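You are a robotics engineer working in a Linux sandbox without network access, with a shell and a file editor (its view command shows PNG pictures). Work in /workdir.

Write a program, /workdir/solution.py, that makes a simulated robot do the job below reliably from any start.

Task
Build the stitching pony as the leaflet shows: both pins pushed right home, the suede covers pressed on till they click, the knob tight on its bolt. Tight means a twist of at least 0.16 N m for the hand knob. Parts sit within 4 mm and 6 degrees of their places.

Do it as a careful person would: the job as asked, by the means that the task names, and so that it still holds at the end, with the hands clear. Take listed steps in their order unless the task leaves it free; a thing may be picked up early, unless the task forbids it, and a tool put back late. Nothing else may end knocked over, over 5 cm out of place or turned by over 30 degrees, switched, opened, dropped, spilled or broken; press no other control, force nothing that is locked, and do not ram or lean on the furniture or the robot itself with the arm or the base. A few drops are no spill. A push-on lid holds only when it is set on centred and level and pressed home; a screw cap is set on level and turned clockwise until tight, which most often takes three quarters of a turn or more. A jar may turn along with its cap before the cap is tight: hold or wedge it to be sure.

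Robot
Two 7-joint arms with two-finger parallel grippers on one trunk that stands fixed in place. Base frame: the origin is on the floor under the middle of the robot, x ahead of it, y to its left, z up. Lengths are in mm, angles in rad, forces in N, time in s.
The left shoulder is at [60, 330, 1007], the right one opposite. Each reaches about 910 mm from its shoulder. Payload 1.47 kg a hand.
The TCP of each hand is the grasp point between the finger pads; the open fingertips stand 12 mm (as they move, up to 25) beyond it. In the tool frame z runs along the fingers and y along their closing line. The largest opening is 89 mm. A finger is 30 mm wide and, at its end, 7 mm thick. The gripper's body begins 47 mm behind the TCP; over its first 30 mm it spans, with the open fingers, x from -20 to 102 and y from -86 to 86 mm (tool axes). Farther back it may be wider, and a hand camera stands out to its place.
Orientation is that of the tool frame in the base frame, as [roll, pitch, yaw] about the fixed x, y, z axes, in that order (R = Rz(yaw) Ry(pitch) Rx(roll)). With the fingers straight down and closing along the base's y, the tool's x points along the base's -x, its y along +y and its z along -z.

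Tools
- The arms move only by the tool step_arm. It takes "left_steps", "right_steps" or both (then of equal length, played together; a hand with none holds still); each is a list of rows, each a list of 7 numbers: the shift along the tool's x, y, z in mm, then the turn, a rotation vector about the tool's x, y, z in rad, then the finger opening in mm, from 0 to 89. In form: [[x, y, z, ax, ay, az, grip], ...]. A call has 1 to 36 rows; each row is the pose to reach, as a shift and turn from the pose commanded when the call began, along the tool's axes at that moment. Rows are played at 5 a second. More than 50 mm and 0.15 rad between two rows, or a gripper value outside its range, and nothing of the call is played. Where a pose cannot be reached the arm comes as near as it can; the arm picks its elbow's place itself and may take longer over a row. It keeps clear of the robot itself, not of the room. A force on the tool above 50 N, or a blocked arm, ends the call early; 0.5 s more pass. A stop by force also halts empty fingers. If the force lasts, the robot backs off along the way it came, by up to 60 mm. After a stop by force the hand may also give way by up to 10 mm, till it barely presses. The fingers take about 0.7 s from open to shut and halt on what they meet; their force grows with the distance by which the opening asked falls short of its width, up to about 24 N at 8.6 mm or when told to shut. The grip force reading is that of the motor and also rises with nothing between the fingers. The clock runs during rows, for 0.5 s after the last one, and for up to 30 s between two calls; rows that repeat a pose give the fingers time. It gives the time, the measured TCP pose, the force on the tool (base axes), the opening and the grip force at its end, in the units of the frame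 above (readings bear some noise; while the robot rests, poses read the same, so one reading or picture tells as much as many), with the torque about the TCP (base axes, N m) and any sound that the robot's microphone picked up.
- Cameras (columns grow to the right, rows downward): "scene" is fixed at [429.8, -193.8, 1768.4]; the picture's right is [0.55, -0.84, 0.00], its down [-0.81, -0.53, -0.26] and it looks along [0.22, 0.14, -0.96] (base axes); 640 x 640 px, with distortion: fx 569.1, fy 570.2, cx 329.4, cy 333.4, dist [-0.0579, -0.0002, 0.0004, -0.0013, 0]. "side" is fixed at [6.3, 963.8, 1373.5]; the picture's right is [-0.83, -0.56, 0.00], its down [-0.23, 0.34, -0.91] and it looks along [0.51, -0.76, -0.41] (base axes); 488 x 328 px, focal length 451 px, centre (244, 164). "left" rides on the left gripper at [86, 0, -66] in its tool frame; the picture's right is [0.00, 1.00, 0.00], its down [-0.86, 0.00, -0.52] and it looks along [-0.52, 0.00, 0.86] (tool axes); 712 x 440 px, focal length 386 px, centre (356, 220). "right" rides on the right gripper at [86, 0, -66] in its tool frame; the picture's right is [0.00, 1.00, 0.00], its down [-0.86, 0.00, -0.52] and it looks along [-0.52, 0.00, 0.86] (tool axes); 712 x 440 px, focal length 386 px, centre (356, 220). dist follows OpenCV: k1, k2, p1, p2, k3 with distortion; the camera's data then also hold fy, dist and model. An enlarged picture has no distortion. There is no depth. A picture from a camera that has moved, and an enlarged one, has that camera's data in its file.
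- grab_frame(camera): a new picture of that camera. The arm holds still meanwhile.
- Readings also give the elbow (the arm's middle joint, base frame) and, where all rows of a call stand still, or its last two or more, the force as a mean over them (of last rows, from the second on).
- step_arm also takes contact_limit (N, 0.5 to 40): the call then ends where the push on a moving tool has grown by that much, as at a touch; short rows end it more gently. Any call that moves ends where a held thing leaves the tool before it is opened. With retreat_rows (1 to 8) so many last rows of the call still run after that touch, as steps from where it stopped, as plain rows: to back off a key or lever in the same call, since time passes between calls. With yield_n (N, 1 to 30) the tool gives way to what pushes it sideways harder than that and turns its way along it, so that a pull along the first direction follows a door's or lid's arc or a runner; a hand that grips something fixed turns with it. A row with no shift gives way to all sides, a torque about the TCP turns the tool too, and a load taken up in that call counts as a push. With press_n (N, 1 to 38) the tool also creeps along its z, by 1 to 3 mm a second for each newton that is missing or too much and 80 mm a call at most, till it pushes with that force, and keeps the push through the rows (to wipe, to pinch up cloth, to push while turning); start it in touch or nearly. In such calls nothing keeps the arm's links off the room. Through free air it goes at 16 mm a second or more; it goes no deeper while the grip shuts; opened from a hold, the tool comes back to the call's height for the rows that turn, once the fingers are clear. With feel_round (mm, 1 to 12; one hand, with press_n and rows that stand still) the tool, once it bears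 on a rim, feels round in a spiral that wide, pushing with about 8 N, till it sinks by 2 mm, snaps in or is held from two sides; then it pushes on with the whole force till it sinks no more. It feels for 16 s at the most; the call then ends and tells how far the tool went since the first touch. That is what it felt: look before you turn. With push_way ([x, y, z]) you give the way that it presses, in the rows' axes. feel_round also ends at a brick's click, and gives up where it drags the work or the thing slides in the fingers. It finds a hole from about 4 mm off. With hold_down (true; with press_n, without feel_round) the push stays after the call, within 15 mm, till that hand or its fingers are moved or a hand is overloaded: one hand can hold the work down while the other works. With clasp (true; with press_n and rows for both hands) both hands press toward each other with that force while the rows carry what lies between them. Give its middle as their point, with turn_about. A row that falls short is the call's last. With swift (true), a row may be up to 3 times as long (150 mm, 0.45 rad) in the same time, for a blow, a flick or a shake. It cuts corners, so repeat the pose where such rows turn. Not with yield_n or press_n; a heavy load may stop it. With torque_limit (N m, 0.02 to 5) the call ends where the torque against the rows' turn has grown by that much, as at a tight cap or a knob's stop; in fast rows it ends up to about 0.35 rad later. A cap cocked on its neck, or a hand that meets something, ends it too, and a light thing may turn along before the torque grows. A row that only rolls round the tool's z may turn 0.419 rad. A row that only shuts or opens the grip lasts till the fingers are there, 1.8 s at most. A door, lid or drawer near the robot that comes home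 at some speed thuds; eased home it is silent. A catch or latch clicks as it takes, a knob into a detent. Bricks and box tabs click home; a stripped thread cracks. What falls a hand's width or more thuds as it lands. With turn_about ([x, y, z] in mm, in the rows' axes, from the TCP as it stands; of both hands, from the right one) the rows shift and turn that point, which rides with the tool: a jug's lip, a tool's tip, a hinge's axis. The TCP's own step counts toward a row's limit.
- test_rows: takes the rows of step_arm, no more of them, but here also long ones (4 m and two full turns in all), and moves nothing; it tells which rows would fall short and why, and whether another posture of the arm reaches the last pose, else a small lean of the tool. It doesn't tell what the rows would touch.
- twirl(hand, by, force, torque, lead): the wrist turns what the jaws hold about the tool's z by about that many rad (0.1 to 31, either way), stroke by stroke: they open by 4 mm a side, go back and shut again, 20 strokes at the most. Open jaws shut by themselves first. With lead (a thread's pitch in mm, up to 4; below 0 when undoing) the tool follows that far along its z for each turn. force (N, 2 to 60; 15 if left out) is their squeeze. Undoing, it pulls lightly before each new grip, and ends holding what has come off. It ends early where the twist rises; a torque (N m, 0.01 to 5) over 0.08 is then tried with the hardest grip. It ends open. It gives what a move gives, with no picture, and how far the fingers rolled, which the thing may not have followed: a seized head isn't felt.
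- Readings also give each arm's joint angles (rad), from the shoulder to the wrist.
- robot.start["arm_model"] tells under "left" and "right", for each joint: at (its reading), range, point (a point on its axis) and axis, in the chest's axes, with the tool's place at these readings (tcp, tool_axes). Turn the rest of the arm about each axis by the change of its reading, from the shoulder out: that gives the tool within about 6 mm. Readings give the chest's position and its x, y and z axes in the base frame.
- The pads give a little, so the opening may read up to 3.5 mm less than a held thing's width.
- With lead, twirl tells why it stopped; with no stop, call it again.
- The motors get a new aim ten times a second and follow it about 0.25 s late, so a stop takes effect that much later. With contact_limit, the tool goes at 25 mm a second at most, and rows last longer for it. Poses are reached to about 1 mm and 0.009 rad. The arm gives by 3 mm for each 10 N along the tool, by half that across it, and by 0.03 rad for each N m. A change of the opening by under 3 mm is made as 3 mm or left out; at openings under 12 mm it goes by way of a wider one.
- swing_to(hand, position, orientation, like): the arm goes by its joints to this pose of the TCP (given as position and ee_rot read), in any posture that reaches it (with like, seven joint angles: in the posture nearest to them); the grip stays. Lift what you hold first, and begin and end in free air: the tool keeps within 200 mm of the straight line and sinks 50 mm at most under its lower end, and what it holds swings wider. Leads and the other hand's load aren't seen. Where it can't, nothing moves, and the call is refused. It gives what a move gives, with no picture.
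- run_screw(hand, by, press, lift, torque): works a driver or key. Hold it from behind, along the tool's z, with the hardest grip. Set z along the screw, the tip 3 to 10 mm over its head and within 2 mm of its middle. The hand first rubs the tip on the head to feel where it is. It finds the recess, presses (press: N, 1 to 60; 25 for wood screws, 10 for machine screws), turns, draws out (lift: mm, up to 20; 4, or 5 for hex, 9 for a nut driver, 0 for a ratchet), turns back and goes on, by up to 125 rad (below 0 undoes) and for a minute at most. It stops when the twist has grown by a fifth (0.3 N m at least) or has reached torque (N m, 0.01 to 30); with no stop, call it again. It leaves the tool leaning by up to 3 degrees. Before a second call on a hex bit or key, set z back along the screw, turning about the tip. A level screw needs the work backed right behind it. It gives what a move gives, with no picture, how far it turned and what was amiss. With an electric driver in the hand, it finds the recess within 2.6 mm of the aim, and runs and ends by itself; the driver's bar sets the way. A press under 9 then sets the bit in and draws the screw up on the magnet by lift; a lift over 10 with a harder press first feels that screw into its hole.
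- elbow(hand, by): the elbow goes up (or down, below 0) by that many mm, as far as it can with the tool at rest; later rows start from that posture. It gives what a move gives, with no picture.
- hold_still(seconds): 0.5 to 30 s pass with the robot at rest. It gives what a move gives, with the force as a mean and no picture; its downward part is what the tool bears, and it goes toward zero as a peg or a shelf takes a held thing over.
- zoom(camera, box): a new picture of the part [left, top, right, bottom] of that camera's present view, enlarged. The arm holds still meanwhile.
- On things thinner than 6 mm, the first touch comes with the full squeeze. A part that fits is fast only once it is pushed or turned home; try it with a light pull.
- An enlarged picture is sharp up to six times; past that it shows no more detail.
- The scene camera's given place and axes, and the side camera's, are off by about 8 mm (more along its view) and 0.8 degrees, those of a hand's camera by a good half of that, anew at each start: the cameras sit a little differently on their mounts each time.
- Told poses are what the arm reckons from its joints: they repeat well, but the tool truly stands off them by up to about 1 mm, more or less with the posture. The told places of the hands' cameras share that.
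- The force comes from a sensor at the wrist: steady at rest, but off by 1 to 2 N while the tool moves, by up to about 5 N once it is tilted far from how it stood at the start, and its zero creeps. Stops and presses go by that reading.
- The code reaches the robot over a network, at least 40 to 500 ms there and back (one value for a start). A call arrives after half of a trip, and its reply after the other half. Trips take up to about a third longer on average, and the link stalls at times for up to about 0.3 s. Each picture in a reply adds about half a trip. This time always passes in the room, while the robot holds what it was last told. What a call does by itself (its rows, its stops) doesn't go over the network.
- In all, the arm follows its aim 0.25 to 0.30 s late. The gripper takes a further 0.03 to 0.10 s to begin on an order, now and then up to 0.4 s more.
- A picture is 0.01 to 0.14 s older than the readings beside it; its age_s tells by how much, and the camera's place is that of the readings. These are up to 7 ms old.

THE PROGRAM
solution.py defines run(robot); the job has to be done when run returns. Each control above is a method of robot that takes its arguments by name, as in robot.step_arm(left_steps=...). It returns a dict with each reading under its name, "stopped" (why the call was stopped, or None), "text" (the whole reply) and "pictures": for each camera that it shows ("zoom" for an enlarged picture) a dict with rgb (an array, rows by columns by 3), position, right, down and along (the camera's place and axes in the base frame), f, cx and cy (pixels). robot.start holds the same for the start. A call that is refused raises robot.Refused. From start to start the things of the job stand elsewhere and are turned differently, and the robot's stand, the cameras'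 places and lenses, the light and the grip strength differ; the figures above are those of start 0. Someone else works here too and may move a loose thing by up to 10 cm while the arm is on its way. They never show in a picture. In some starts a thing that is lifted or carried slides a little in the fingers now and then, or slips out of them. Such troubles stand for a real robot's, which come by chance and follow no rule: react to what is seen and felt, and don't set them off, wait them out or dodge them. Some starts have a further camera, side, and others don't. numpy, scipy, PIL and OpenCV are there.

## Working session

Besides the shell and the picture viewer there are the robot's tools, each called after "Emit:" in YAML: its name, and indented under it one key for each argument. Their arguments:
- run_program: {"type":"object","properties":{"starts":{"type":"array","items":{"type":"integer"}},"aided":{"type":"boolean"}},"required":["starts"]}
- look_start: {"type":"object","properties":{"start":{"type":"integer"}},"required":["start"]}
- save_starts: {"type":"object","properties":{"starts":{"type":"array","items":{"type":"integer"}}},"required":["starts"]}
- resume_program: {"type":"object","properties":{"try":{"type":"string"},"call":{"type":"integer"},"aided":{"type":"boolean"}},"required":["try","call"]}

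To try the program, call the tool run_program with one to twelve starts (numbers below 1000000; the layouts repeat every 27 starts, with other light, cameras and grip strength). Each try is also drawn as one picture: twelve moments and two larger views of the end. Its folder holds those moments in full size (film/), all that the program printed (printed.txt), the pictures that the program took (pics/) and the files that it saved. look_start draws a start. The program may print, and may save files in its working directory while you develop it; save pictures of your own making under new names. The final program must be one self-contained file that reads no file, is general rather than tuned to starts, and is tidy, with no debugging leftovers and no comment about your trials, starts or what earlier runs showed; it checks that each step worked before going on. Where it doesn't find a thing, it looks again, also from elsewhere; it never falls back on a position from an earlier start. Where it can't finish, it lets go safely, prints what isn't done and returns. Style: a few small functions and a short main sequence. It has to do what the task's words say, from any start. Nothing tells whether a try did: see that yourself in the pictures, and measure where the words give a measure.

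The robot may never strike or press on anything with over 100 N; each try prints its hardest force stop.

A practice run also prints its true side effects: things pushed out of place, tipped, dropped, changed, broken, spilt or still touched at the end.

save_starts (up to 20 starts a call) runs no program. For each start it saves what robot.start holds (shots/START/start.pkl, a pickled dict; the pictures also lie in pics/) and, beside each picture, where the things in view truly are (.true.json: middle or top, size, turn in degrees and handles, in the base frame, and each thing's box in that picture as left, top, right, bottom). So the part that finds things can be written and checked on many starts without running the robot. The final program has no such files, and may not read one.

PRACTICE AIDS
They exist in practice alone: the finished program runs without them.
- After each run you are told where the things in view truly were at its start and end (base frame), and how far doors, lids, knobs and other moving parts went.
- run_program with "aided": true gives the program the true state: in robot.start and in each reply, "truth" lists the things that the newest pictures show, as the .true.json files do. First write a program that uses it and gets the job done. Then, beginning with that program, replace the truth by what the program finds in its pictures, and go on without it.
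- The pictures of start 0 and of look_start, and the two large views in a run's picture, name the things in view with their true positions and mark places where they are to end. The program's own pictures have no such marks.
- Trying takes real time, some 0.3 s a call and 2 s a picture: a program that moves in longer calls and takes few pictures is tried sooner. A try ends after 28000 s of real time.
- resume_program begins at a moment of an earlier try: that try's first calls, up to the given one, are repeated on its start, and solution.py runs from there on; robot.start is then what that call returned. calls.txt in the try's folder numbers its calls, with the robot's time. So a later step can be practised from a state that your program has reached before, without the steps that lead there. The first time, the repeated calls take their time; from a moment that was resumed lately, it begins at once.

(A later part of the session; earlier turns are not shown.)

View /workdir/runs/002_start0/pics/001_zoom.png

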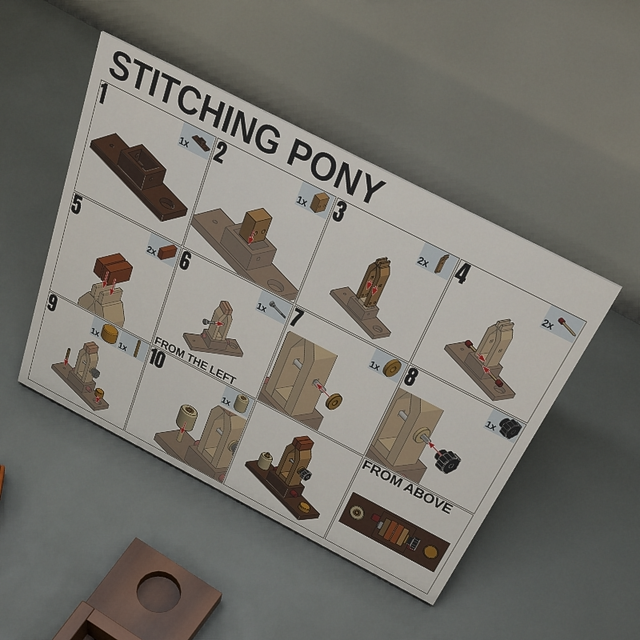

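View /workdir/runs/002_start0/pics/002_zoom.png

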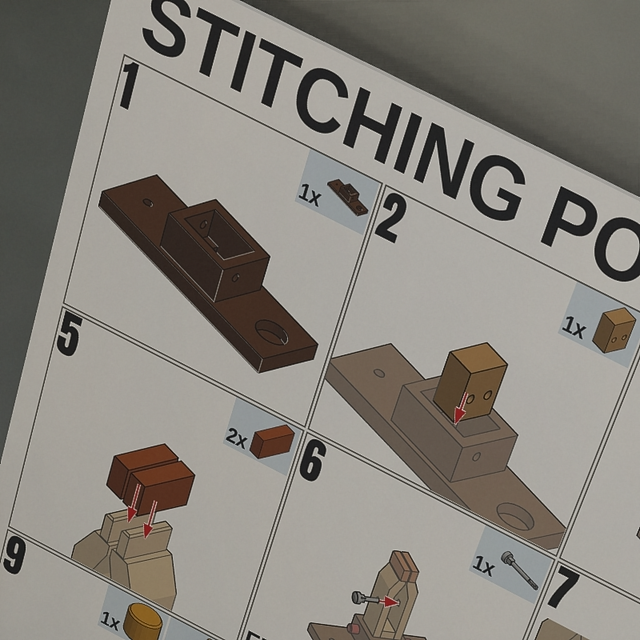

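View /workdir/runs/002_start0/pics/003_zoom.png

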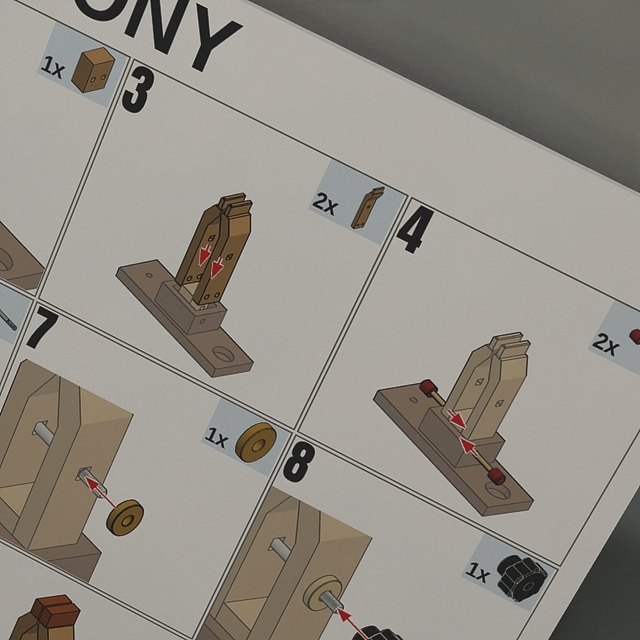

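View /workdir/runs/002_start0/pics/004_zoom.png

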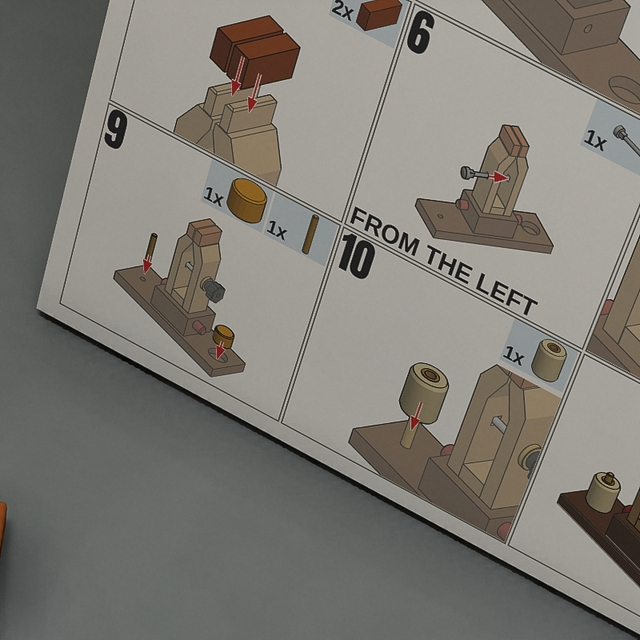

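View /workdir/runs/002_start0/pics/005_zoom.png

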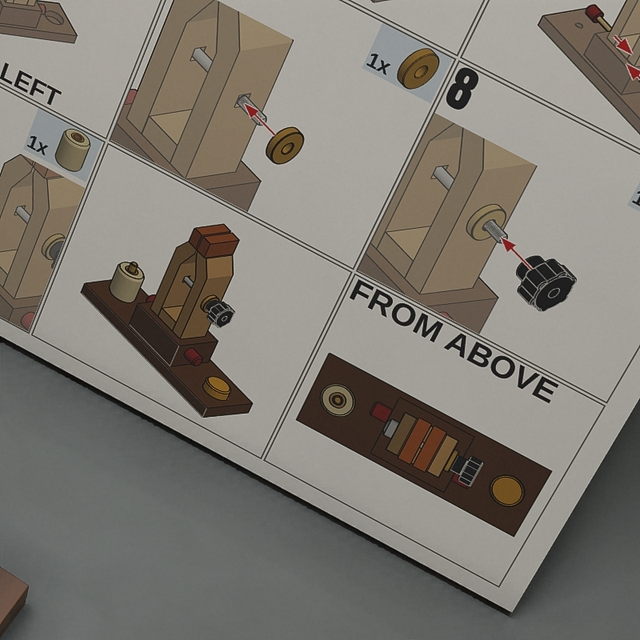

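View /workdir/runs/002_start0/pics/006_zoom.png

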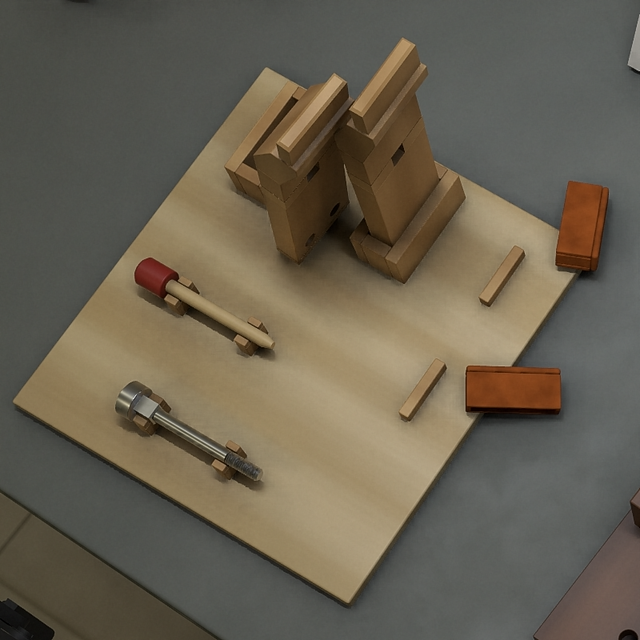

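View /workdir/runs/002_start0/pics/007_zoom.png

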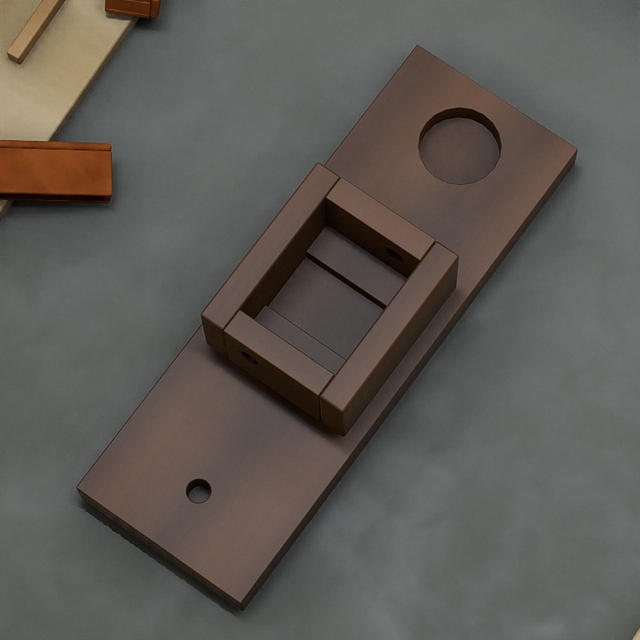

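View /workdir/runs/002_start0/pics/008_zoom.png

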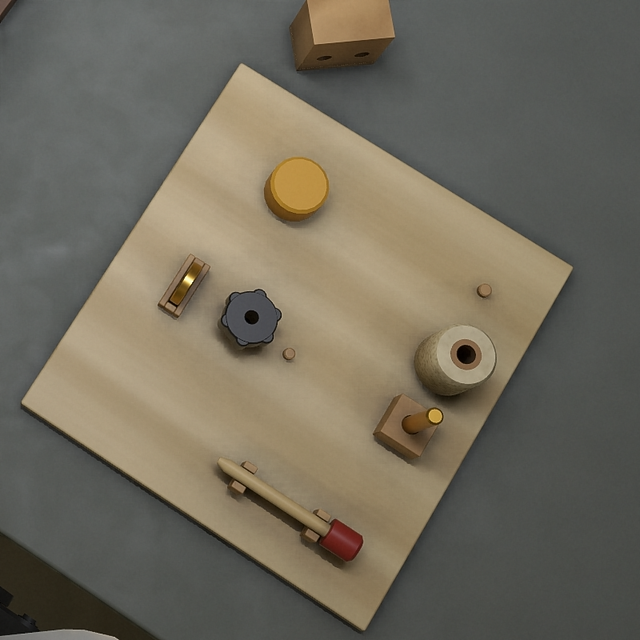

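View /workdir/runs/002_start0/film.png

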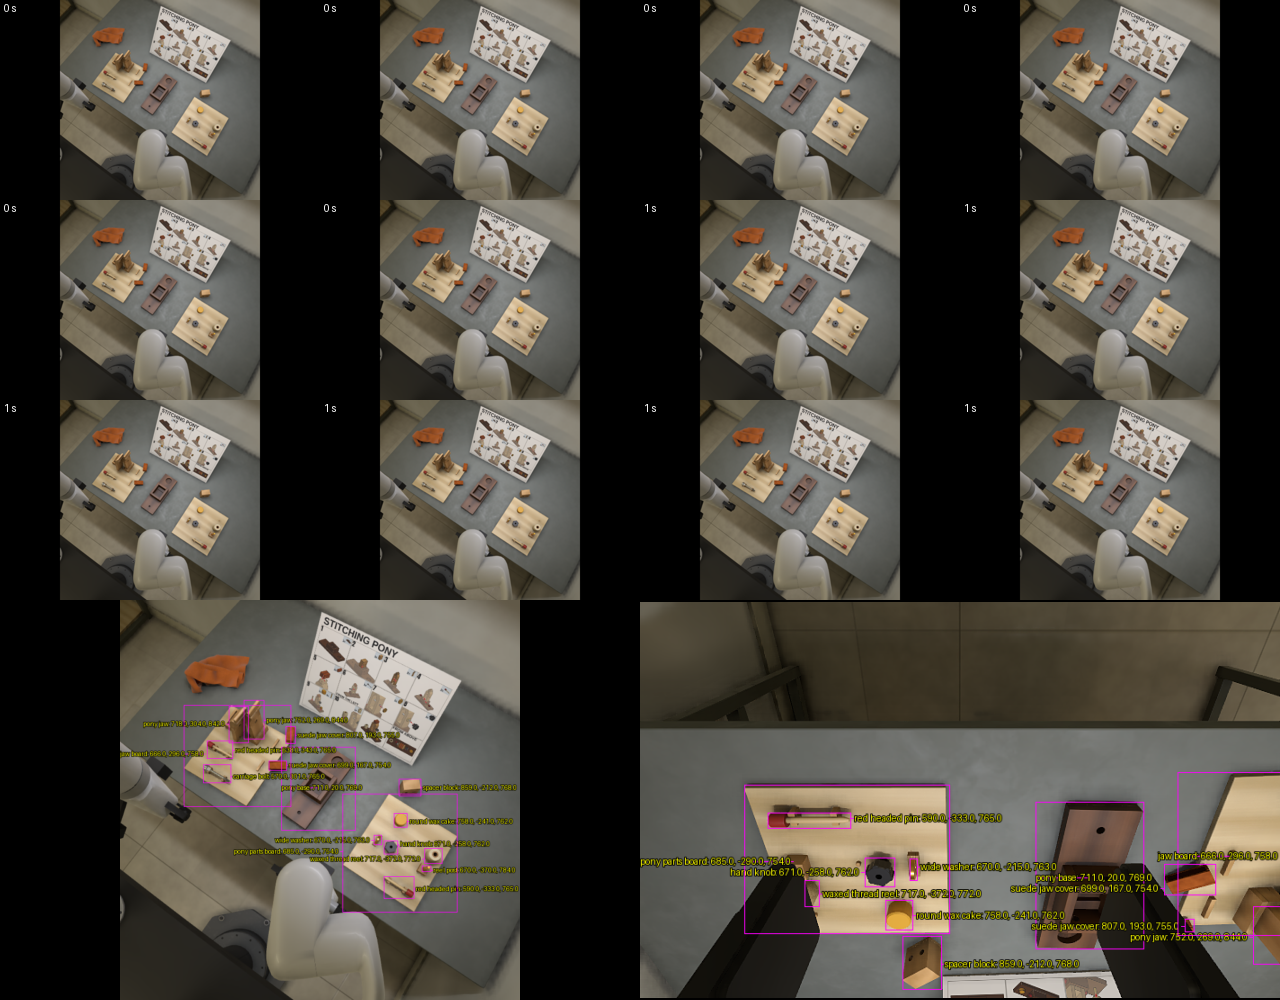

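```bash
cd /workdir; cat > /tmp/t.py <<'EOF'
import json,glob
for s in range(20):
    d=json.load(open(f'shots/{s}/pics/000_scene.true.json'))
    print('---',s, sorted(x.split('/')[-1] for x in glob.glob(f'shots/{s}/pics/*.png')), json.load(open(f'shots/{s}/pics/000_scene.json'))['position'])
    for t in d['things']:
        print('   %-18s'%t['name'],t['centre'],t['size'],'yaw',t['yaw'],'tilt',t['tilt'],t['foot_top_z'])
EOF
python3 /tmp/t.py | head -220
python3 - <<'EOF'
from PIL import Image
for k in range(0,20,6):
    W=Image.new('RGB',(1920,1280))
    for i in range(6):
        if k+i<20:
            W.paste(Image.open(f'/workdir/shots/{k+i}/pics/000_scene.png'),((i%3)*640,(i//3)*640))
    W.save(f'/tmp/m{k}.png')
EOF
```

```text
--- 0 ['000_left.png', '000_right.png', '000_scene.png', '000_side.png'] [429.8, -193.8, 1768.4]
   pony base          [711.0, 20.0, 769.0] [260.0, 90.0, 58.0] yaw -2.0 tilt 0 [740.0, 798.0]
   spacer block       [859.0, -212.0, 768.0] [30.0, 50.0, 56.0] yaw 39.0 tilt 0 [740.0, 796.0]
   pony jaw           [718.0, 304.0, 842.0] [30.0, 50.0, 190.0] yaw -90.0 tilt 12 [746.0, 938.0]
   red headed pin     [638.0, 343.0, 765.0] [18.0, 18.0, 94.0] yaw -179.0 tilt 90 [756.0, 774.0]
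   pony jaw           [752.0, 269.0, 844.0] [30.0, 50.0, 190.0] yaw -87.0 tilt 3 [748.0, 939.0]
   red headed pin     [590.0, -333.0, 765.0] [18.0, 18.0, 94.0] yaw 178.0 tilt 90 [756.0, 774.0]
   carriage bolt      [570.0, 301.0, 765.0] [22.0, 22.0, 96.0] yaw 20.0 tilt 90 [754.0, 776.0]
   wide washer        [670.0, -215.0, 763.0] [27.0, 27.0, 6.0] yaw -180.0 tilt 90 [749.0, 776.0]
   reel post          [670.0, -370.0, 784.0] [10.0, 10.0, 70.0] yaw 90.0 tilt 0 [749.0, 819.0]
   waxed thread reel  [717.0, -372.0, 772.0] [37.0, 37.0, 46.0] yaw -35.0 tilt 0 [749.0, 795.0]
   round wax cake     [758.0, -241.0, 762.0] [36.0, 36.0, 26.0] yaw -118.0 tilt 0 [749.0, 775.0]
   suede jaw cover    [807.0, 193.0, 755.0] [15.0, 55.0, 25.0] yaw 3.0 tilt 96 [740.0, 770.0]
   suede jaw cover    [699.0, 167.0, 754.0] [15.0, 55.0, 25.0] yaw -87.0 tilt 83 [740.0, 768.0]
   hand knob          [671.0, -258.0, 762.0] [36.0, 36.0, 27.0] yaw 71.0 tilt 0 [749.0, 776.0]
   pony parts board   [685.0, -290.0, 754.0] [240.0, 260.0, 29.0] yaw -90.0 tilt 0 [740.0, 769.0]
   jaw board          [666.0, 296.0, 758.0] [240.0, 260.0, 37.0] yaw -87.0 tilt 0 [740.0, 777.0]
--- 1 ['000_left.png', '000_right.png', '000_scene.png', '000_side.png'] [639.4, 69.8, 1811.8]
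   pony base          [709.0, -14.0, 769.0] [260.0, 90.0, 58.0] yaw -7.0 tilt 0 [740.0, 798.0]
   spacer block       [738.0, -171.0, 777.0] [30.0, 50.0, 56.0] yaw -75.0 tilt 0 [749.0, 805.0]
   pony jaw           [720.0, 353.0, 844.0] [30.0, 50.0, 190.0] yaw -90.0 tilt 0 [749.0, 939.0]
   red headed pin     [610.0, 338.0, 765.0] [18.0, 18.0, 94.0] yaw 178.0 tilt 90 [756.0, 774.0]
   pony jaw           [636.0, 151.0, 757.0] [30.0, 50.0, 190.0] yaw 90.0 tilt 91 [740.0, 774.0]
   red headed pin     [540.0, -333.0, 765.0] [18.0, 18.0, 94.0] yaw 178.0 tilt 90 [756.0, 774.0]
   carriage bolt      [540.0, 299.0, 765.0] [22.0, 22.0, 96.0] yaw 52.0 tilt 90 [754.0, 776.0]
   wide washer        [620.0, -215.0, 763.0] [27.0, 27.0, 6.0] yaw -180.0 tilt 90 [749.0, 776.0]
   reel post          [620.0, -370.0, 784.0] [10.0, 10.0, 70.0] yaw 90.0 tilt 0 [749.0, 819.0]
   waxed thread reel  [720.0, -370.0, 772.0] [37.0, 37.0, 46.0] yaw 90.0 tilt 0 [749.0, 795.0]
   round wax cake     [689.0, -299.0, 762.0] [36.0, 36.0, 26.0] yaw -64.0 tilt 0 [749.0, 775.0]
   suede jaw cover    [720.0, 205.0, 761.0] [15.0, 55.0, 25.0] yaw -90.0 tilt 0 [749.0, 774.0]
   suede jaw cover    [557.0, 178.0, 756.0] [15.0, 55.0, 25.0] yaw -127.0 tilt 90 [749.0, 764.0]
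   hand knob          [606.0, -306.0, 762.0] [36.0, 36.0, 27.0] yaw 176.0 tilt 0 [749.0, 776.0]
   jaw board          [635.0, 290.0, 758.0] [240.0, 260.0, 37.0] yaw -90.0 tilt 0 [740.0, 777.0]
   pony parts board   [635.0, -290.0, 754.0] [240.0, 260.0, 29.0] yaw -90.0 tilt 0 [740.0, 769.0]
--- 2 ['000_left.png', '000_right.png', '000_scene.png', '000_side.png'] [549.9, -330.2, 2194.1]
   pony base          [613.0, -114.0, 769.0] [260.0, 90.0, 58.0] yaw -96.0 tilt 0 [740.0, 798.0]
   spacer block       [721.0, -246.0, 768.0] [30.0, 50.0, 56.0] yaw 60.0 tilt 0 [740.0, 796.0]
   pony jaw           [646.0, 235.0, 844.0] [30.0, 50.0, 190.0] yaw -98.0 tilt 0 [749.0, 939.0]
   red headed pin     [535.0, 236.0, 765.0] [18.0, 18.0, 94.0] yaw 170.0 tilt 90 [756.0, 774.0]
   pony jaw           [511.0, 152.0, 844.0] [30.0, 50.0, 190.0] yaw 119.0 tilt 0 [749.0, 939.0]
   red headed pin     [490.0, -433.0, 765.0] [18.0, 18.0, 94.0] yaw 178.0 tilt 90 [756.0, 774.0]
   carriage bolt      [460.0, 207.0, 765.0] [22.0, 22.0, 96.0] yaw 59.0 tilt 90 [754.0, 776.0]
   wide washer        [570.0, -315.0, 763.0] [27.0, 27.0, 6.0] yaw -180.0 tilt 90 [749.0, 776.0]
   reel post          [570.0, -470.0, 784.0] [10.0, 10.0, 70.0] yaw 90.0 tilt 0 [749.0, 819.0]
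   waxed thread reel  [670.0, -470.0, 772.0] [37.0, 37.0, 46.0] yaw 90.0 tilt 0 [749.0, 795.0]
   round wax cake     [654.0, -387.0, 762.0] [36.0, 36.0, 26.0] yaw -31.0 tilt 0 [749.0, 775.0]
   suede jaw cover    [739.0, 10.0, 747.0] [15.0, 55.0, 25.0] yaw 3.0 tilt 90 [740.0, 755.0]
   suede jaw cover    [541.0, 100.0, 761.0] [15.0, 55.0, 25.0] yaw -98.0 tilt 0 [749.0, 774.0]
   hand knob          [554.0, -397.0, 762.0] [36.0, 36.0, 27.0] yaw 45.0 tilt 0 [749.0, 776.0]
   pony parts board   [585.0, -390.0, 754.0] [240.0, 260.0, 29.0] yaw -90.0 tilt 0 [740.0, 769.0]
   jaw board          [553.0, 185.0, 758.0] [240.0, 260.0, 37.0] yaw -98.0 tilt 0 [740.0, 777.0]
--- 3 ['000_left.png', '000_right.png', '000_scene.png', '000_side.png'] [297.1, -368.1, 1808.6]
   pony base          [708.0, -38.0, 769.0] [260.0, 90.0, 58.0] yaw -146.0 tilt 0 [740.0, 798.0]
   spacer block       [817.0, -246.0, 777.0] [30.0, 50.0, 56.0] yaw -172.0 tilt 0 [749.0, 805.0]
   pony jaw           [768.0, 283.0, 844.0] [30.0, 50.0, 190.0] yaw -90.0 tilt 0 [749.0, 939.0]
   red headed pin     [658.0, 268.0, 765.0] [18.0, 18.0, 94.0] yaw 179.0 tilt 90 [756.0, 774.0]
   pony jaw           [708.0, 199.0, 844.0] [30.0, 50.0, 190.0] yaw 145.0 tilt 0 [749.0, 939.0]
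   red headed pin     [571.0, -333.0, 765.0] [18.0, 18.0, 94.0] yaw 166.0 tilt 90 [756.0, 774.0]
   carriage bolt      [589.0, 228.0, 765.0] [22.0, 22.0, 96.0] yaw 16.0 tilt 90 [754.0, 776.0]
   wide washer        [675.0, -236.0, 763.0] [27.0, 27.0, 6.0] yaw 167.0 tilt 90 [749.0, 776.0]
   reel post          [641.0, -387.0, 784.0] [10.0, 10.0, 70.0] yaw 77.0 tilt 0 [749.0, 819.0]
   waxed thread reel  [697.0, -375.0, 772.0] [37.0, 37.0, 46.0] yaw -32.0 tilt 0 [749.0, 795.0]
   round wax cake     [756.0, -331.0, 762.0] [36.0, 36.0, 26.0] yaw 77.0 tilt 0 [749.0, 775.0]
   suede jaw cover    [858.0, 204.0, 747.0] [15.0, 55.0, 25.0] yaw -147.0 tilt 90 [740.0, 755.0]
   suede jaw cover    [684.0, 135.0, 761.0] [15.0, 55.0, 25.0] yaw -90.0 tilt 0 [749.0, 774.0]
   hand knob          [659.0, -309.0, 762.0] [36.0, 36.0, 27.0] yaw 77.0 tilt 0 [749.0, 776.0]
   jaw board          [684.0, 220.0, 758.0] [240.0, 260.0, 37.0] yaw -90.0 tilt 0 [740.0, 777.0]
--- 4 ['000_left.png', '000_right.png', '000_scene.png', '000_side.png'] [228.1, -213.2, 2079.7]
   pony base          [565.0, 60.0, 769.0] [260.0, 90.0, 58.0] yaw 153.0 tilt 0 [740.0, 798.0]
   spacer block       [693.0, -164.0, 768.0] [30.0, 50.0, 56.0] yaw -171.0 tilt 0 [740.0, 796.0]
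   pony jaw           [644.0, 381.0, 844.0] [30.0, 50.0, 190.0] yaw 93.0 tilt 0 [749.0, 939.0]
   red headed pin     [515.0, 370.0, 765.0] [18.0, 18.0, 94.0] yaw -178.0 tilt 90 [756.0, 774.0]
   pony jaw           [649.0, 312.0, 778.0] [30.0, 50.0, 190.0] yaw -141.0 tilt 90 [763.0, 793.0]
   red headed pin     [418.0, -294.0, 765.0] [18.0, 18.0, 94.0] yaw -173.0 tilt 90 [756.0, 774.0]
   carriage bolt      [447.0, 327.0, 765.0] [22.0, 22.0, 96.0] yaw -4.0 tilt 90 [754.0, 776.0]
   wide washer        [479.0, -166.0, 763.0] [27.0, 27.0, 6.0] yaw -171.0 tilt 90 [749.0, 776.0]
   reel post          [503.0, -319.0, 784.0] [10.0, 10.0, 70.0] yaw 99.0 tilt 0 [749.0, 819.0]
   waxed thread reel  [601.0, -304.0, 772.0] [37.0, 37.0, 46.0] yaw 99.0 tilt 0 [749.0, 795.0]
   round wax cake     [556.0, -191.0, 762.0] [36.0, 36.0, 26.0] yaw -67.0 tilt 0 [749.0, 775.0]
   suede jaw cover    [697.0, 228.0, 753.0] [15.0, 55.0, 25.0] yaw 3.0 tilt 95 [740.0, 766.0]
   suede jaw cover    [508.0, 261.0, 756.0] [15.0, 55.0, 25.0] yaw -137.0 tilt 90 [749.0, 764.0]
   hand knob          [519.0, -260.0, 762.0] [36.0, 36.0, 27.0] yaw -107.0 tilt 0 [749.0, 776.0]
   jaw board          [542.0, 324.0, 758.0] [240.0, 260.0, 37.0] yaw -87.0 tilt 0 [740.0, 777.0]
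   pony parts board   [505.0, -238.0, 754.0] [240.0, 260.0, 29.0] yaw -81.0 tilt 0 [740.0, 769.0]
--- 5 ['000_left.png', '000_right.png', '000_scene.png', '000_side.png'] [297.3, -187.1, 2157.2]
   pony base          [703.0, -98.0, 769.0] [260.0, 90.0, 58.0] yaw -180.0 tilt 0 [740.0, 798.0]
   spacer block       [744.0, -236.0, 755.0] [30.0, 50.0, 56.0] yaw 121.0 tilt 90 [740.0, 770.0]
   pony jaw           [724.0, 294.0, 777.0] [30.0, 50.0, 190.0] yaw -79.0 tilt 106 [737.0, 818.0]
   red headed pin     [597.0, 227.0, 765.0] [18.0, 18.0, 94.0] yaw -171.0 tilt 90 [756.0, 774.0]
   pony jaw           [719.0, 174.0, 844.0] [30.0, 50.0, 190.0] yaw -79.0 tilt 0 [749.0, 939.0]
   red headed pin     [548.0, -425.0, 765.0] [18.0, 18.0, 94.0] yaw 174.0 tilt 90 [756.0, 774.0]
   carriage bolt      [535.0, 176.0, 765.0] [22.0, 22.0, 96.0] yaw 23.0 tilt 90 [754.0, 776.0]
   wide washer        [637.0, -313.0, 763.0] [27.0, 27.0, 6.0] yaw 176.0 tilt 90 [749.0, 776.0]
   reel post          [625.0, -468.0, 784.0] [10.0, 10.0, 70.0] yaw 86.0 tilt 0 [749.0, 819.0]
   waxed thread reel  [725.0, -475.0, 772.0] [37.0, 37.0, 46.0] yaw 86.0 tilt 0 [749.0, 795.0]
   round wax cake     [672.0, -442.0, 762.0] [36.0, 36.0, 26.0] yaw 95.0 tilt 0 [749.0, 775.0]
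   suede jaw cover    [788.0, 69.0, 752.0] [15.0, 55.0, 25.0] yaw -13.0 tilt 113 [740.0, 763.0]
   suede jaw cover    [646.0, 101.0, 761.0] [15.0, 55.0, 25.0] yaw -79.0 tilt 0 [749.0, 774.0]
   hand knob          [660.0, -367.0, 762.0] [36.0, 36.0, 27.0] yaw 58.0 tilt 0 [749.0, 776.0]
   jaw board          [630.0, 185.0, 758.0] [240.0, 260.0, 37.0] yaw -79.0 tilt 0 [740.0, 777.0]
   pony parts board   [646.0, -389.0, 754.0] [240.0, 260.0, 29.0] yaw -94.0 tilt 0 [740.0, 769.0]
--- 6 ['000_left.png', '000_right.png', '000_scene.png', '000_side.png'] [435.3, -294.0, 1801.0]
   pony base          [678.0, -162.0, 769.0] [260.0, 90.0, 58.0] yaw -52.0 tilt 0 [740.0, 798.0]
   spacer block       [798.0, -337.0, 768.0] [30.0, 50.0, 56.0] yaw 46.0 tilt 0 [740.0, 796.0]
   pony jaw           [557.0, 240.0, 762.0] [30.0, 50.0, 190.0] yaw -90.0 tilt 91 [742.0, 782.0]
   red headed pin     [598.0, 272.0, 752.0] [18.0, 18.0, 94.0] yaw 175.0 tilt 86 [739.0, 765.0]
   pony jaw           [720.0, 113.0, 844.0] [30.0, 50.0, 190.0] yaw -90.0 tilt 0 [749.0, 939.0]
   red headed pin     [540.0, -483.0, 765.0] [18.0, 18.0, 94.0] yaw 178.0 tilt 90 [756.0, 774.0]
   carriage bolt      [540.0, 149.0, 765.0] [22.0, 22.0, 96.0] yaw 117.0 tilt 90 [754.0, 776.0]
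   wide washer        [620.0, -365.0, 763.0] [27.0, 27.0, 6.0] yaw -180.0 tilt 90 [749.0, 776.0]
   reel post          [620.0, -520.0, 784.0] [10.0, 10.0, 70.0] yaw 90.0 tilt 0 [749.0, 819.0]
   waxed thread reel  [720.0, -520.0, 772.0] [37.0, 37.0, 46.0] yaw 90.0 tilt 0 [749.0, 795.0]
   round wax cake     [710.0, -401.0, 762.0] [36.0, 36.0, 26.0] yaw -142.0 tilt 0 [749.0, 775.0]
   suede jaw cover    [716.0, 1.0, 747.0] [15.0, 55.0, 25.0] yaw 83.0 tilt 90 [740.0, 755.0]
   suede jaw cover    [569.0, 28.0, 756.0] [15.0, 55.0, 25.0] yaw -30.0 tilt 90 [749.0, 764.0]
   hand knob          [587.0, -448.0, 762.0] [36.0, 36.0, 27.0] yaw 58.0 tilt 0 [749.0, 776.0]
   jaw board          [635.0, 140.0, 758.0] [240.0, 260.0, 37.0] yaw -90.0 tilt 0 [740.0, 777.0]
--- 7 ['000_left.png', '000_right.png', '000_scene.png', '000_side.png'] [405.4, -327.1, 1755.1]
   pony base          [656.0, -114.0, 769.0] [260.0, 90.0, 58.0] yaw -166.0 tilt 0 [740.0, 798.0]
   spacer block       [695.0, 26.0, 768.0] [30.0, 50.0, 56.0] yaw 54.0 tilt 0 [740.0, 796.0]
   pony jaw           [435.0, 211.0, 755.0] [30.0, 50.0, 190.0] yaw -23.0 tilt 85 [727.0, 783.0]
   red headed pin     [561.0, 322.0, 766.0] [18.0, 18.0, 94.0] yaw 92.0 tilt 79 [747.0, 786.0]
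   pony jaw           [607.0, 301.0, 844.0] [30.0, 50.0, 190.0] yaw -19.0 tilt 0 [749.0, 939.0]
   red headed pin     [493.0, -383.0, 765.0] [18.0, 18.0, 94.0] yaw 179.0 tilt 90 [756.0, 774.0]
   carriage bolt      [474.0, 167.0, 755.0] [22.0, 22.0, 96.0] yaw -155.0 tilt 97 [738.0, 773.0]
   wide washer        [571.0, -263.0, 763.0] [27.0, 27.0, 6.0] yaw -179.0 tilt 90 [749.0, 776.0]
   reel post          [574.0, -418.0, 784.0] [10.0, 10.0, 70.0] yaw 91.0 tilt 0 [749.0, 819.0]
   waxed thread reel  [674.0, -416.0, 772.0] [37.0, 37.0, 46.0] yaw 91.0 tilt 0 [749.0, 795.0]
   round wax cake     [672.0, -336.0, 762.0] [36.0, 36.0, 26.0] yaw 91.0 tilt 0 [749.0, 775.0]
   suede jaw cover    [699.0, 100.0, 753.0] [15.0, 55.0, 25.0] yaw -90.0 tilt 86 [740.0, 766.0]
   suede jaw cover    [515.0, 156.0, 762.0] [15.0, 55.0, 25.0] yaw 175.0 tilt 7 [749.0, 776.0]
   hand knob          [599.0, -345.0, 762.0] [36.0, 36.0, 27.0] yaw 143.0 tilt 0 [749.0, 776.0]
   jaw board          [585.0, 240.0, 758.0] [240.0, 260.0, 37.0] yaw -90.0 tilt 0 [740.0, 777.0]
   pony parts board   [587.0, -338.0, 754.0] [240.0, 260.0, 29.0] yaw -89.0 tilt 0 [740.0, 769.0]
--- 8 ['000_left.png', '000_right.png', '000_scene.png', '000_side.png'] [386.8, -292.5, 1781.0]
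   pony base          [610.0, -43.0, 769.0] [260.0, 90.0, 58.0] yaw -11.0 tilt 0 [740.0, 798.0]
   spacer block       [698.0, -224.0, 777.0] [30.0, 50.0, 56.0] yaw -17.0 tilt 0 [749.0, 805.0]
   pony jaw           [664.0, 327.0, 844.0] [30.0, 50.0, 190.0] yaw -83.0 tilt 0 [749.0, 939.0]
   red headed pin     [557.0, 298.0, 765.0] [18.0, 18.0, 94.0] yaw -175.0 tilt 90 [756.0, 774.0]
   pony jaw           [604.0, 304.0, 758.0] [30.0, 50.0, 190.0] yaw 99.0 tilt 85 [735.0, 781.0]
   red headed pin     [491.0, -382.0, 765.0] [18.0, 18.0, 94.0] yaw 178.0 tilt 90 [756.0, 774.0]
   carriage bolt      [492.0, 251.0, 765.0] [22.0, 22.0, 96.0] yaw 59.0 tilt 90 [754.0, 776.0]
   wide washer        [571.0, -264.0, 763.0] [27.0, 27.0, 6.0] yaw -180.0 tilt 90 [749.0, 776.0]
   reel post          [571.0, -419.0, 784.0] [10.0, 10.0, 70.0] yaw 90.0 tilt 0 [749.0, 819.0]
   waxed thread reel  [671.0, -419.0, 772.0] [37.0, 37.0, 46.0] yaw 90.0 tilt 0 [749.0, 795.0]
   round wax cake     [671.0, -339.0, 762.0] [36.0, 36.0, 26.0] yaw 90.0 tilt 0 [749.0, 775.0]
   suede jaw cover    [745.0, 151.0, 752.0] [15.0, 55.0, 25.0] yaw -11.0 tilt 112 [740.0, 763.0]
   suede jaw cover    [599.0, 169.0, 761.0] [15.0, 55.0, 25.0] yaw -83.0 tilt 0 [749.0, 774.0]
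   hand knob          [592.0, -368.0, 762.0] [36.0, 36.0, 27.0] yaw -137.0 tilt 0 [749.0, 776.0]
   jaw board          [588.0, 254.0, 758.0] [240.0, 260.0, 37.0] yaw -83.0 tilt 0 [740.0, 777.0]
   pony parts board   [586.0, -339.0, 754.0] [240.0, 260.0, 29.0] yaw -90.0 tilt 0 [740.0, 769.0]
--- 9 ['000_left.png', '000_right.png', '000_scene.png', '000_side.png'] [512.9, -430.8, 1757.1]
   pony base          [633.0, -145.0, 769.0] [260.0, 90.0, 58.0] yaw -3.0 tilt 0 [740.0, 798.0]
   spacer block       [723.0, -280.0, 777.0] [30.0, 50.0, 56.0] yaw 147.0 tilt 0 [749.0, 805.0]
   pony jaw           [650.0, 232.0, 844.0] [30.0, 50.0, 190.0] yaw -97.0 tilt 2 [749.0, 940.0]
   red headed pin     [539.0, 228.0, 765.0] [18.0, 18.0, 94.0] yaw 171.0 tilt 90 [756.0, 774.0]
   pony jaw           [639.0, 194.0, 843.0] [30.0, 50.0, 190.0] yaw 81.0 tilt 8 [747.0, 939.0]
   red headed pin     [506.0, -422.0, 765.0] [18.0, 18.0, 94.0] yaw 177.0 tilt 90 [756.0, 774.0]
   carriage bolt      [464.0, 198.0, 765.0] [22.0, 22.0, 96.0] yaw 38.0 tilt 90 [754.0, 776.0]
   wide washer        [588.0, -305.0, 763.0] [27.0, 27.0, 6.0] yaw 179.0 tilt 90 [749.0, 776.0]
   reel post          [585.0, -460.0, 784.0] [10.0, 10.0, 70.0] yaw 89.0 tilt 0 [749.0, 819.0]
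   waxed thread reel  [635.0, -465.0, 772.0] [37.0, 37.0, 46.0] yaw -62.0 tilt 0 [749.0, 795.0]
   round wax cake     [667.0, -397.0, 762.0] [36.0, 36.0, 26.0] yaw -58.0 tilt 0 [749.0, 775.0]
   suede jaw cover    [751.0, 68.0, 747.0] [15.0, 55.0, 25.0] yaw -53.0 tilt 90 [740.0, 755.0]
   suede jaw cover    [518.0, 64.0, 756.0] [15.0, 55.0, 25.0] yaw -103.0 tilt 90 [749.0, 764.0]
   hand knob          [594.0, -354.0, 762.0] [36.0, 36.0, 27.0] yaw -130.0 tilt 0 [749.0, 776.0]
   jaw board          [558.0, 177.0, 758.0] [240.0, 260.0, 37.0] yaw -97.0 tilt 0 [740.0, 777.0]
   pony parts board   [602.0, -380.0, 754.0] [240.0, 260.0, 29.0] yaw -91.0 tilt 0 [740.0, 769.0]
--- 10 ['000_left.png', '000_right.png', '000_scene.png', '000_side.png'] [405.0, -197.8, 1755.6]
   pony base          [706.0, -23.0, 769.0] [260.0, 90.0, 58.0] yaw -157.0 tilt 0 [740.0, 798.0]
   spacer block       [842.0, -200.0, 768.0] [30.0, 50.0, 56.0] yaw -92.0 tilt 0 [740.0, 796.0]
   pony jaw           [595.0, 168.0, 757.0] [30.0, 50.0, 190.0] yaw 54.0 tilt 91 [740.0, 774.0]
   red headed pin     [647.0, 349.0, 765.0] [18.0, 18.0, 94.0] yaw 176.0 tilt 90 [756.0, 774.0]
   pony jaw           [753.0, 270.0, 844.0] [30.0, 50.0, 190.0] yaw -93.0 tilt 0 [749.0, 939.0]
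   red headed pin     [590.0, -333.0, 765.0] [18.0, 18.0, 94.0] yaw 178.0 tilt 90 [756.0, 774.0]
   carriage bolt      [575.0, 314.0, 765.0] [22.0, 22.0, 96.0] yaw -15.0 tilt 90 [754.0, 776.0]
   wide washer        [670.0, -215.0, 763.0] [27.0, 27.0, 6.0] yaw -180.0 tilt 90 [749.0, 776.0]
   reel post          [670.0, -370.0, 784.0] [10.0, 10.0, 70.0] yaw 90.0 tilt 0 [749.0, 819.0]
   waxed thread reel  [715.0, -359.0, 772.0] [37.0, 37.0, 46.0] yaw 19.0 tilt 0 [749.0, 795.0]
   round wax cake     [637.0, -332.0, 762.0] [36.0, 36.0, 26.0] yaw 2.0 tilt 0 [749.0, 775.0]
   suede jaw cover    [791.0, 167.0, 754.0] [15.0, 55.0, 25.0] yaw -92.0 tilt 80 [740.0, 769.0]
   suede jaw cover    [599.0, 250.0, 756.0] [15.0, 55.0, 25.0] yaw -39.0 tilt 90 [749.0, 764.0]
   hand knob          [712.0, -294.0, 762.0] [36.0, 36.0, 27.0] yaw 60.0 tilt 0 [749.0, 776.0]
   jaw board          [670.0, 300.0, 758.0] [240.0, 260.0, 37.0] yaw -92.0 tilt 0 [740.0, 777.0]
--- 11 ['000_left.png', '000_right.png', '000_scene.png', '000_side.png'] [341.7, -232.0, 1775.7]
   pony base          [670.0, -127.0, 769.0] [260.0, 90.0, 58.0] yaw -38.0 tilt 0 [740.0, 798.0]
   spacer block       [763.0, -308.0, 768.0] [30.0, 50.0, 56.0] yaw -98.0 tilt 0 [740.0, 796.0]
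   pony jaw           [721.0, 307.0, 753.0] [30.0, 50.0, 190.0] yaw -18.0 tilt 88 [735.0, 771.0]
   red headed pin     [567.0, 317.0, 753.0] [18.0, 18.0, 94.0] yaw -65.0 tilt 84 [738.0, 769.0]
   pony jaw           [631.0, 196.0, 844.0] [30.0, 50.0, 190.0] yaw -18.0 tilt 0 [749.0, 939.0]
   red headed pin     [490.0, -433.0, 765.0] [18.0, 18.0, 94.0] yaw 178.0 tilt 90 [756.0, 774.0]
   carriage bolt      [509.0, 211.0, 765.0] [22.0, 22.0, 96.0] yaw -22.0 tilt 90 [754.0, 776.0]
   wide washer        [570.0, -315.0, 763.0] [27.0, 27.0, 6.0] yaw -180.0 tilt 90 [749.0, 776.0]
   reel post          [570.0, -470.0, 784.0] [10.0, 10.0, 70.0] yaw 90.0 tilt 0 [749.0, 819.0]
   waxed thread reel  [656.0, -378.0, 772.0] [37.0, 37.0, 46.0] yaw 180.0 tilt 0 [749.0, 795.0]
   round wax cake     [611.0, -450.0, 762.0] [36.0, 36.0, 26.0] yaw -70.0 tilt 0 [749.0, 775.0]
   suede jaw cover    [744.0, 91.0, 753.0] [15.0, 55.0, 25.0] yaw -3.0 tilt 76 [740.0, 765.0]
   suede jaw cover    [608.0, 72.0, 755.0] [15.0, 55.0, 25.0] yaw -93.0 tilt 94 [740.0, 770.0]
   hand knob          [582.0, -356.0, 762.0] [36.0, 36.0, 27.0] yaw -175.0 tilt 0 [749.0, 776.0]
   jaw board          [604.0, 198.0, 758.0] [240.0, 260.0, 37.0] yaw -93.0 tilt 0 [740.0, 777.0]
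   pony parts board   [585.0, -390.0, 754.0] [240.0, 260.0, 29.0] yaw -90.0 tilt 0 [740.0, 769.0]
--- 12 ['000_left.png', '000_right.png', '000_scene.png', '000_side.png'] [563.8, 211.6, 1791.3]
   pony base          [663.0, -117.0, 769.0] [260.0, 90.0, 58.0] yaw 7.0 tilt 0 [740.0, 798.0]
   spacer block       [736.0, -221.0, 768.0] [30.0, 50.0, 56.0] yaw -153.0 tilt 0 [740.0, 796.0]
   pony jaw           [634.0, 166.0, 769.0] [30.0, 50.0, 190.0] yaw 177.0 tilt 79 [735.0, 802.0]
   red headed pin     [611.0, 189.0, 765.0] [18.0, 18.0, 94.0] yaw 0.0 tilt 90 [754.0, 776.0]
   pony jaw           [720.0, 113.0, 844.0] [30.0, 50.0, 190.0] yaw -90.0 tilt 0 [749.0, 939.0]
   red headed pin     [531.0, -458.0, 765.0] [18.0, 18.0, 94.0] yaw 177.0 tilt 90 [756.0, 774.0]
   carriage bolt      [540.0, 149.0, 765.0] [22.0, 22.0, 96.0] yaw 135.0 tilt 90 [754.0, 776.0]
   wide washer        [613.0, -341.0, 763.0] [27.0, 27.0, 6.0] yaw 180.0 tilt 90 [749.0, 776.0]
   reel post          [611.0, -496.0, 784.0] [10.0, 10.0, 70.0] yaw 89.0 tilt 0 [749.0, 819.0]
   waxed thread reel  [711.0, -498.0, 772.0] [37.0, 37.0, 46.0] yaw 89.0 tilt 0 [749.0, 795.0]
   round wax cake     [702.0, -423.0, 762.0] [36.0, 36.0, 26.0] yaw -23.0 tilt 0 [749.0, 775.0]
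   suede jaw cover    [799.0, 86.0, 747.0] [15.0, 55.0, 25.0] yaw 108.0 tilt 90 [740.0, 755.0]
   suede jaw cover    [673.0, 47.0, 756.0] [15.0, 55.0, 25.0] yaw 164.0 tilt 90 [749.0, 764.0]
   hand knob          [592.0, -446.0, 762.0] [36.0, 36.0, 27.0] yaw 75.0 tilt 0 [749.0, 776.0]
   jaw board          [635.0, 140.0, 758.0] [240.0, 260.0, 37.0] yaw -90.0 tilt 0 [740.0, 777.0]
   pony parts board   [627.0, -416.0, 754.0] [240.0, 260.0, 29.0] yaw -91.0 tilt 0 [740.0, 769.0]
--- 13 ['000_left.png', '000_right.png', '000_scene.png', '000_side.png'] [251.9, -408.2, 2094.0]
   pony base          [605.0, 61.0, 769.0] [260.0, 90.0, 58.0] yaw 177.0 tilt 0 [740.0, 798.0]
```

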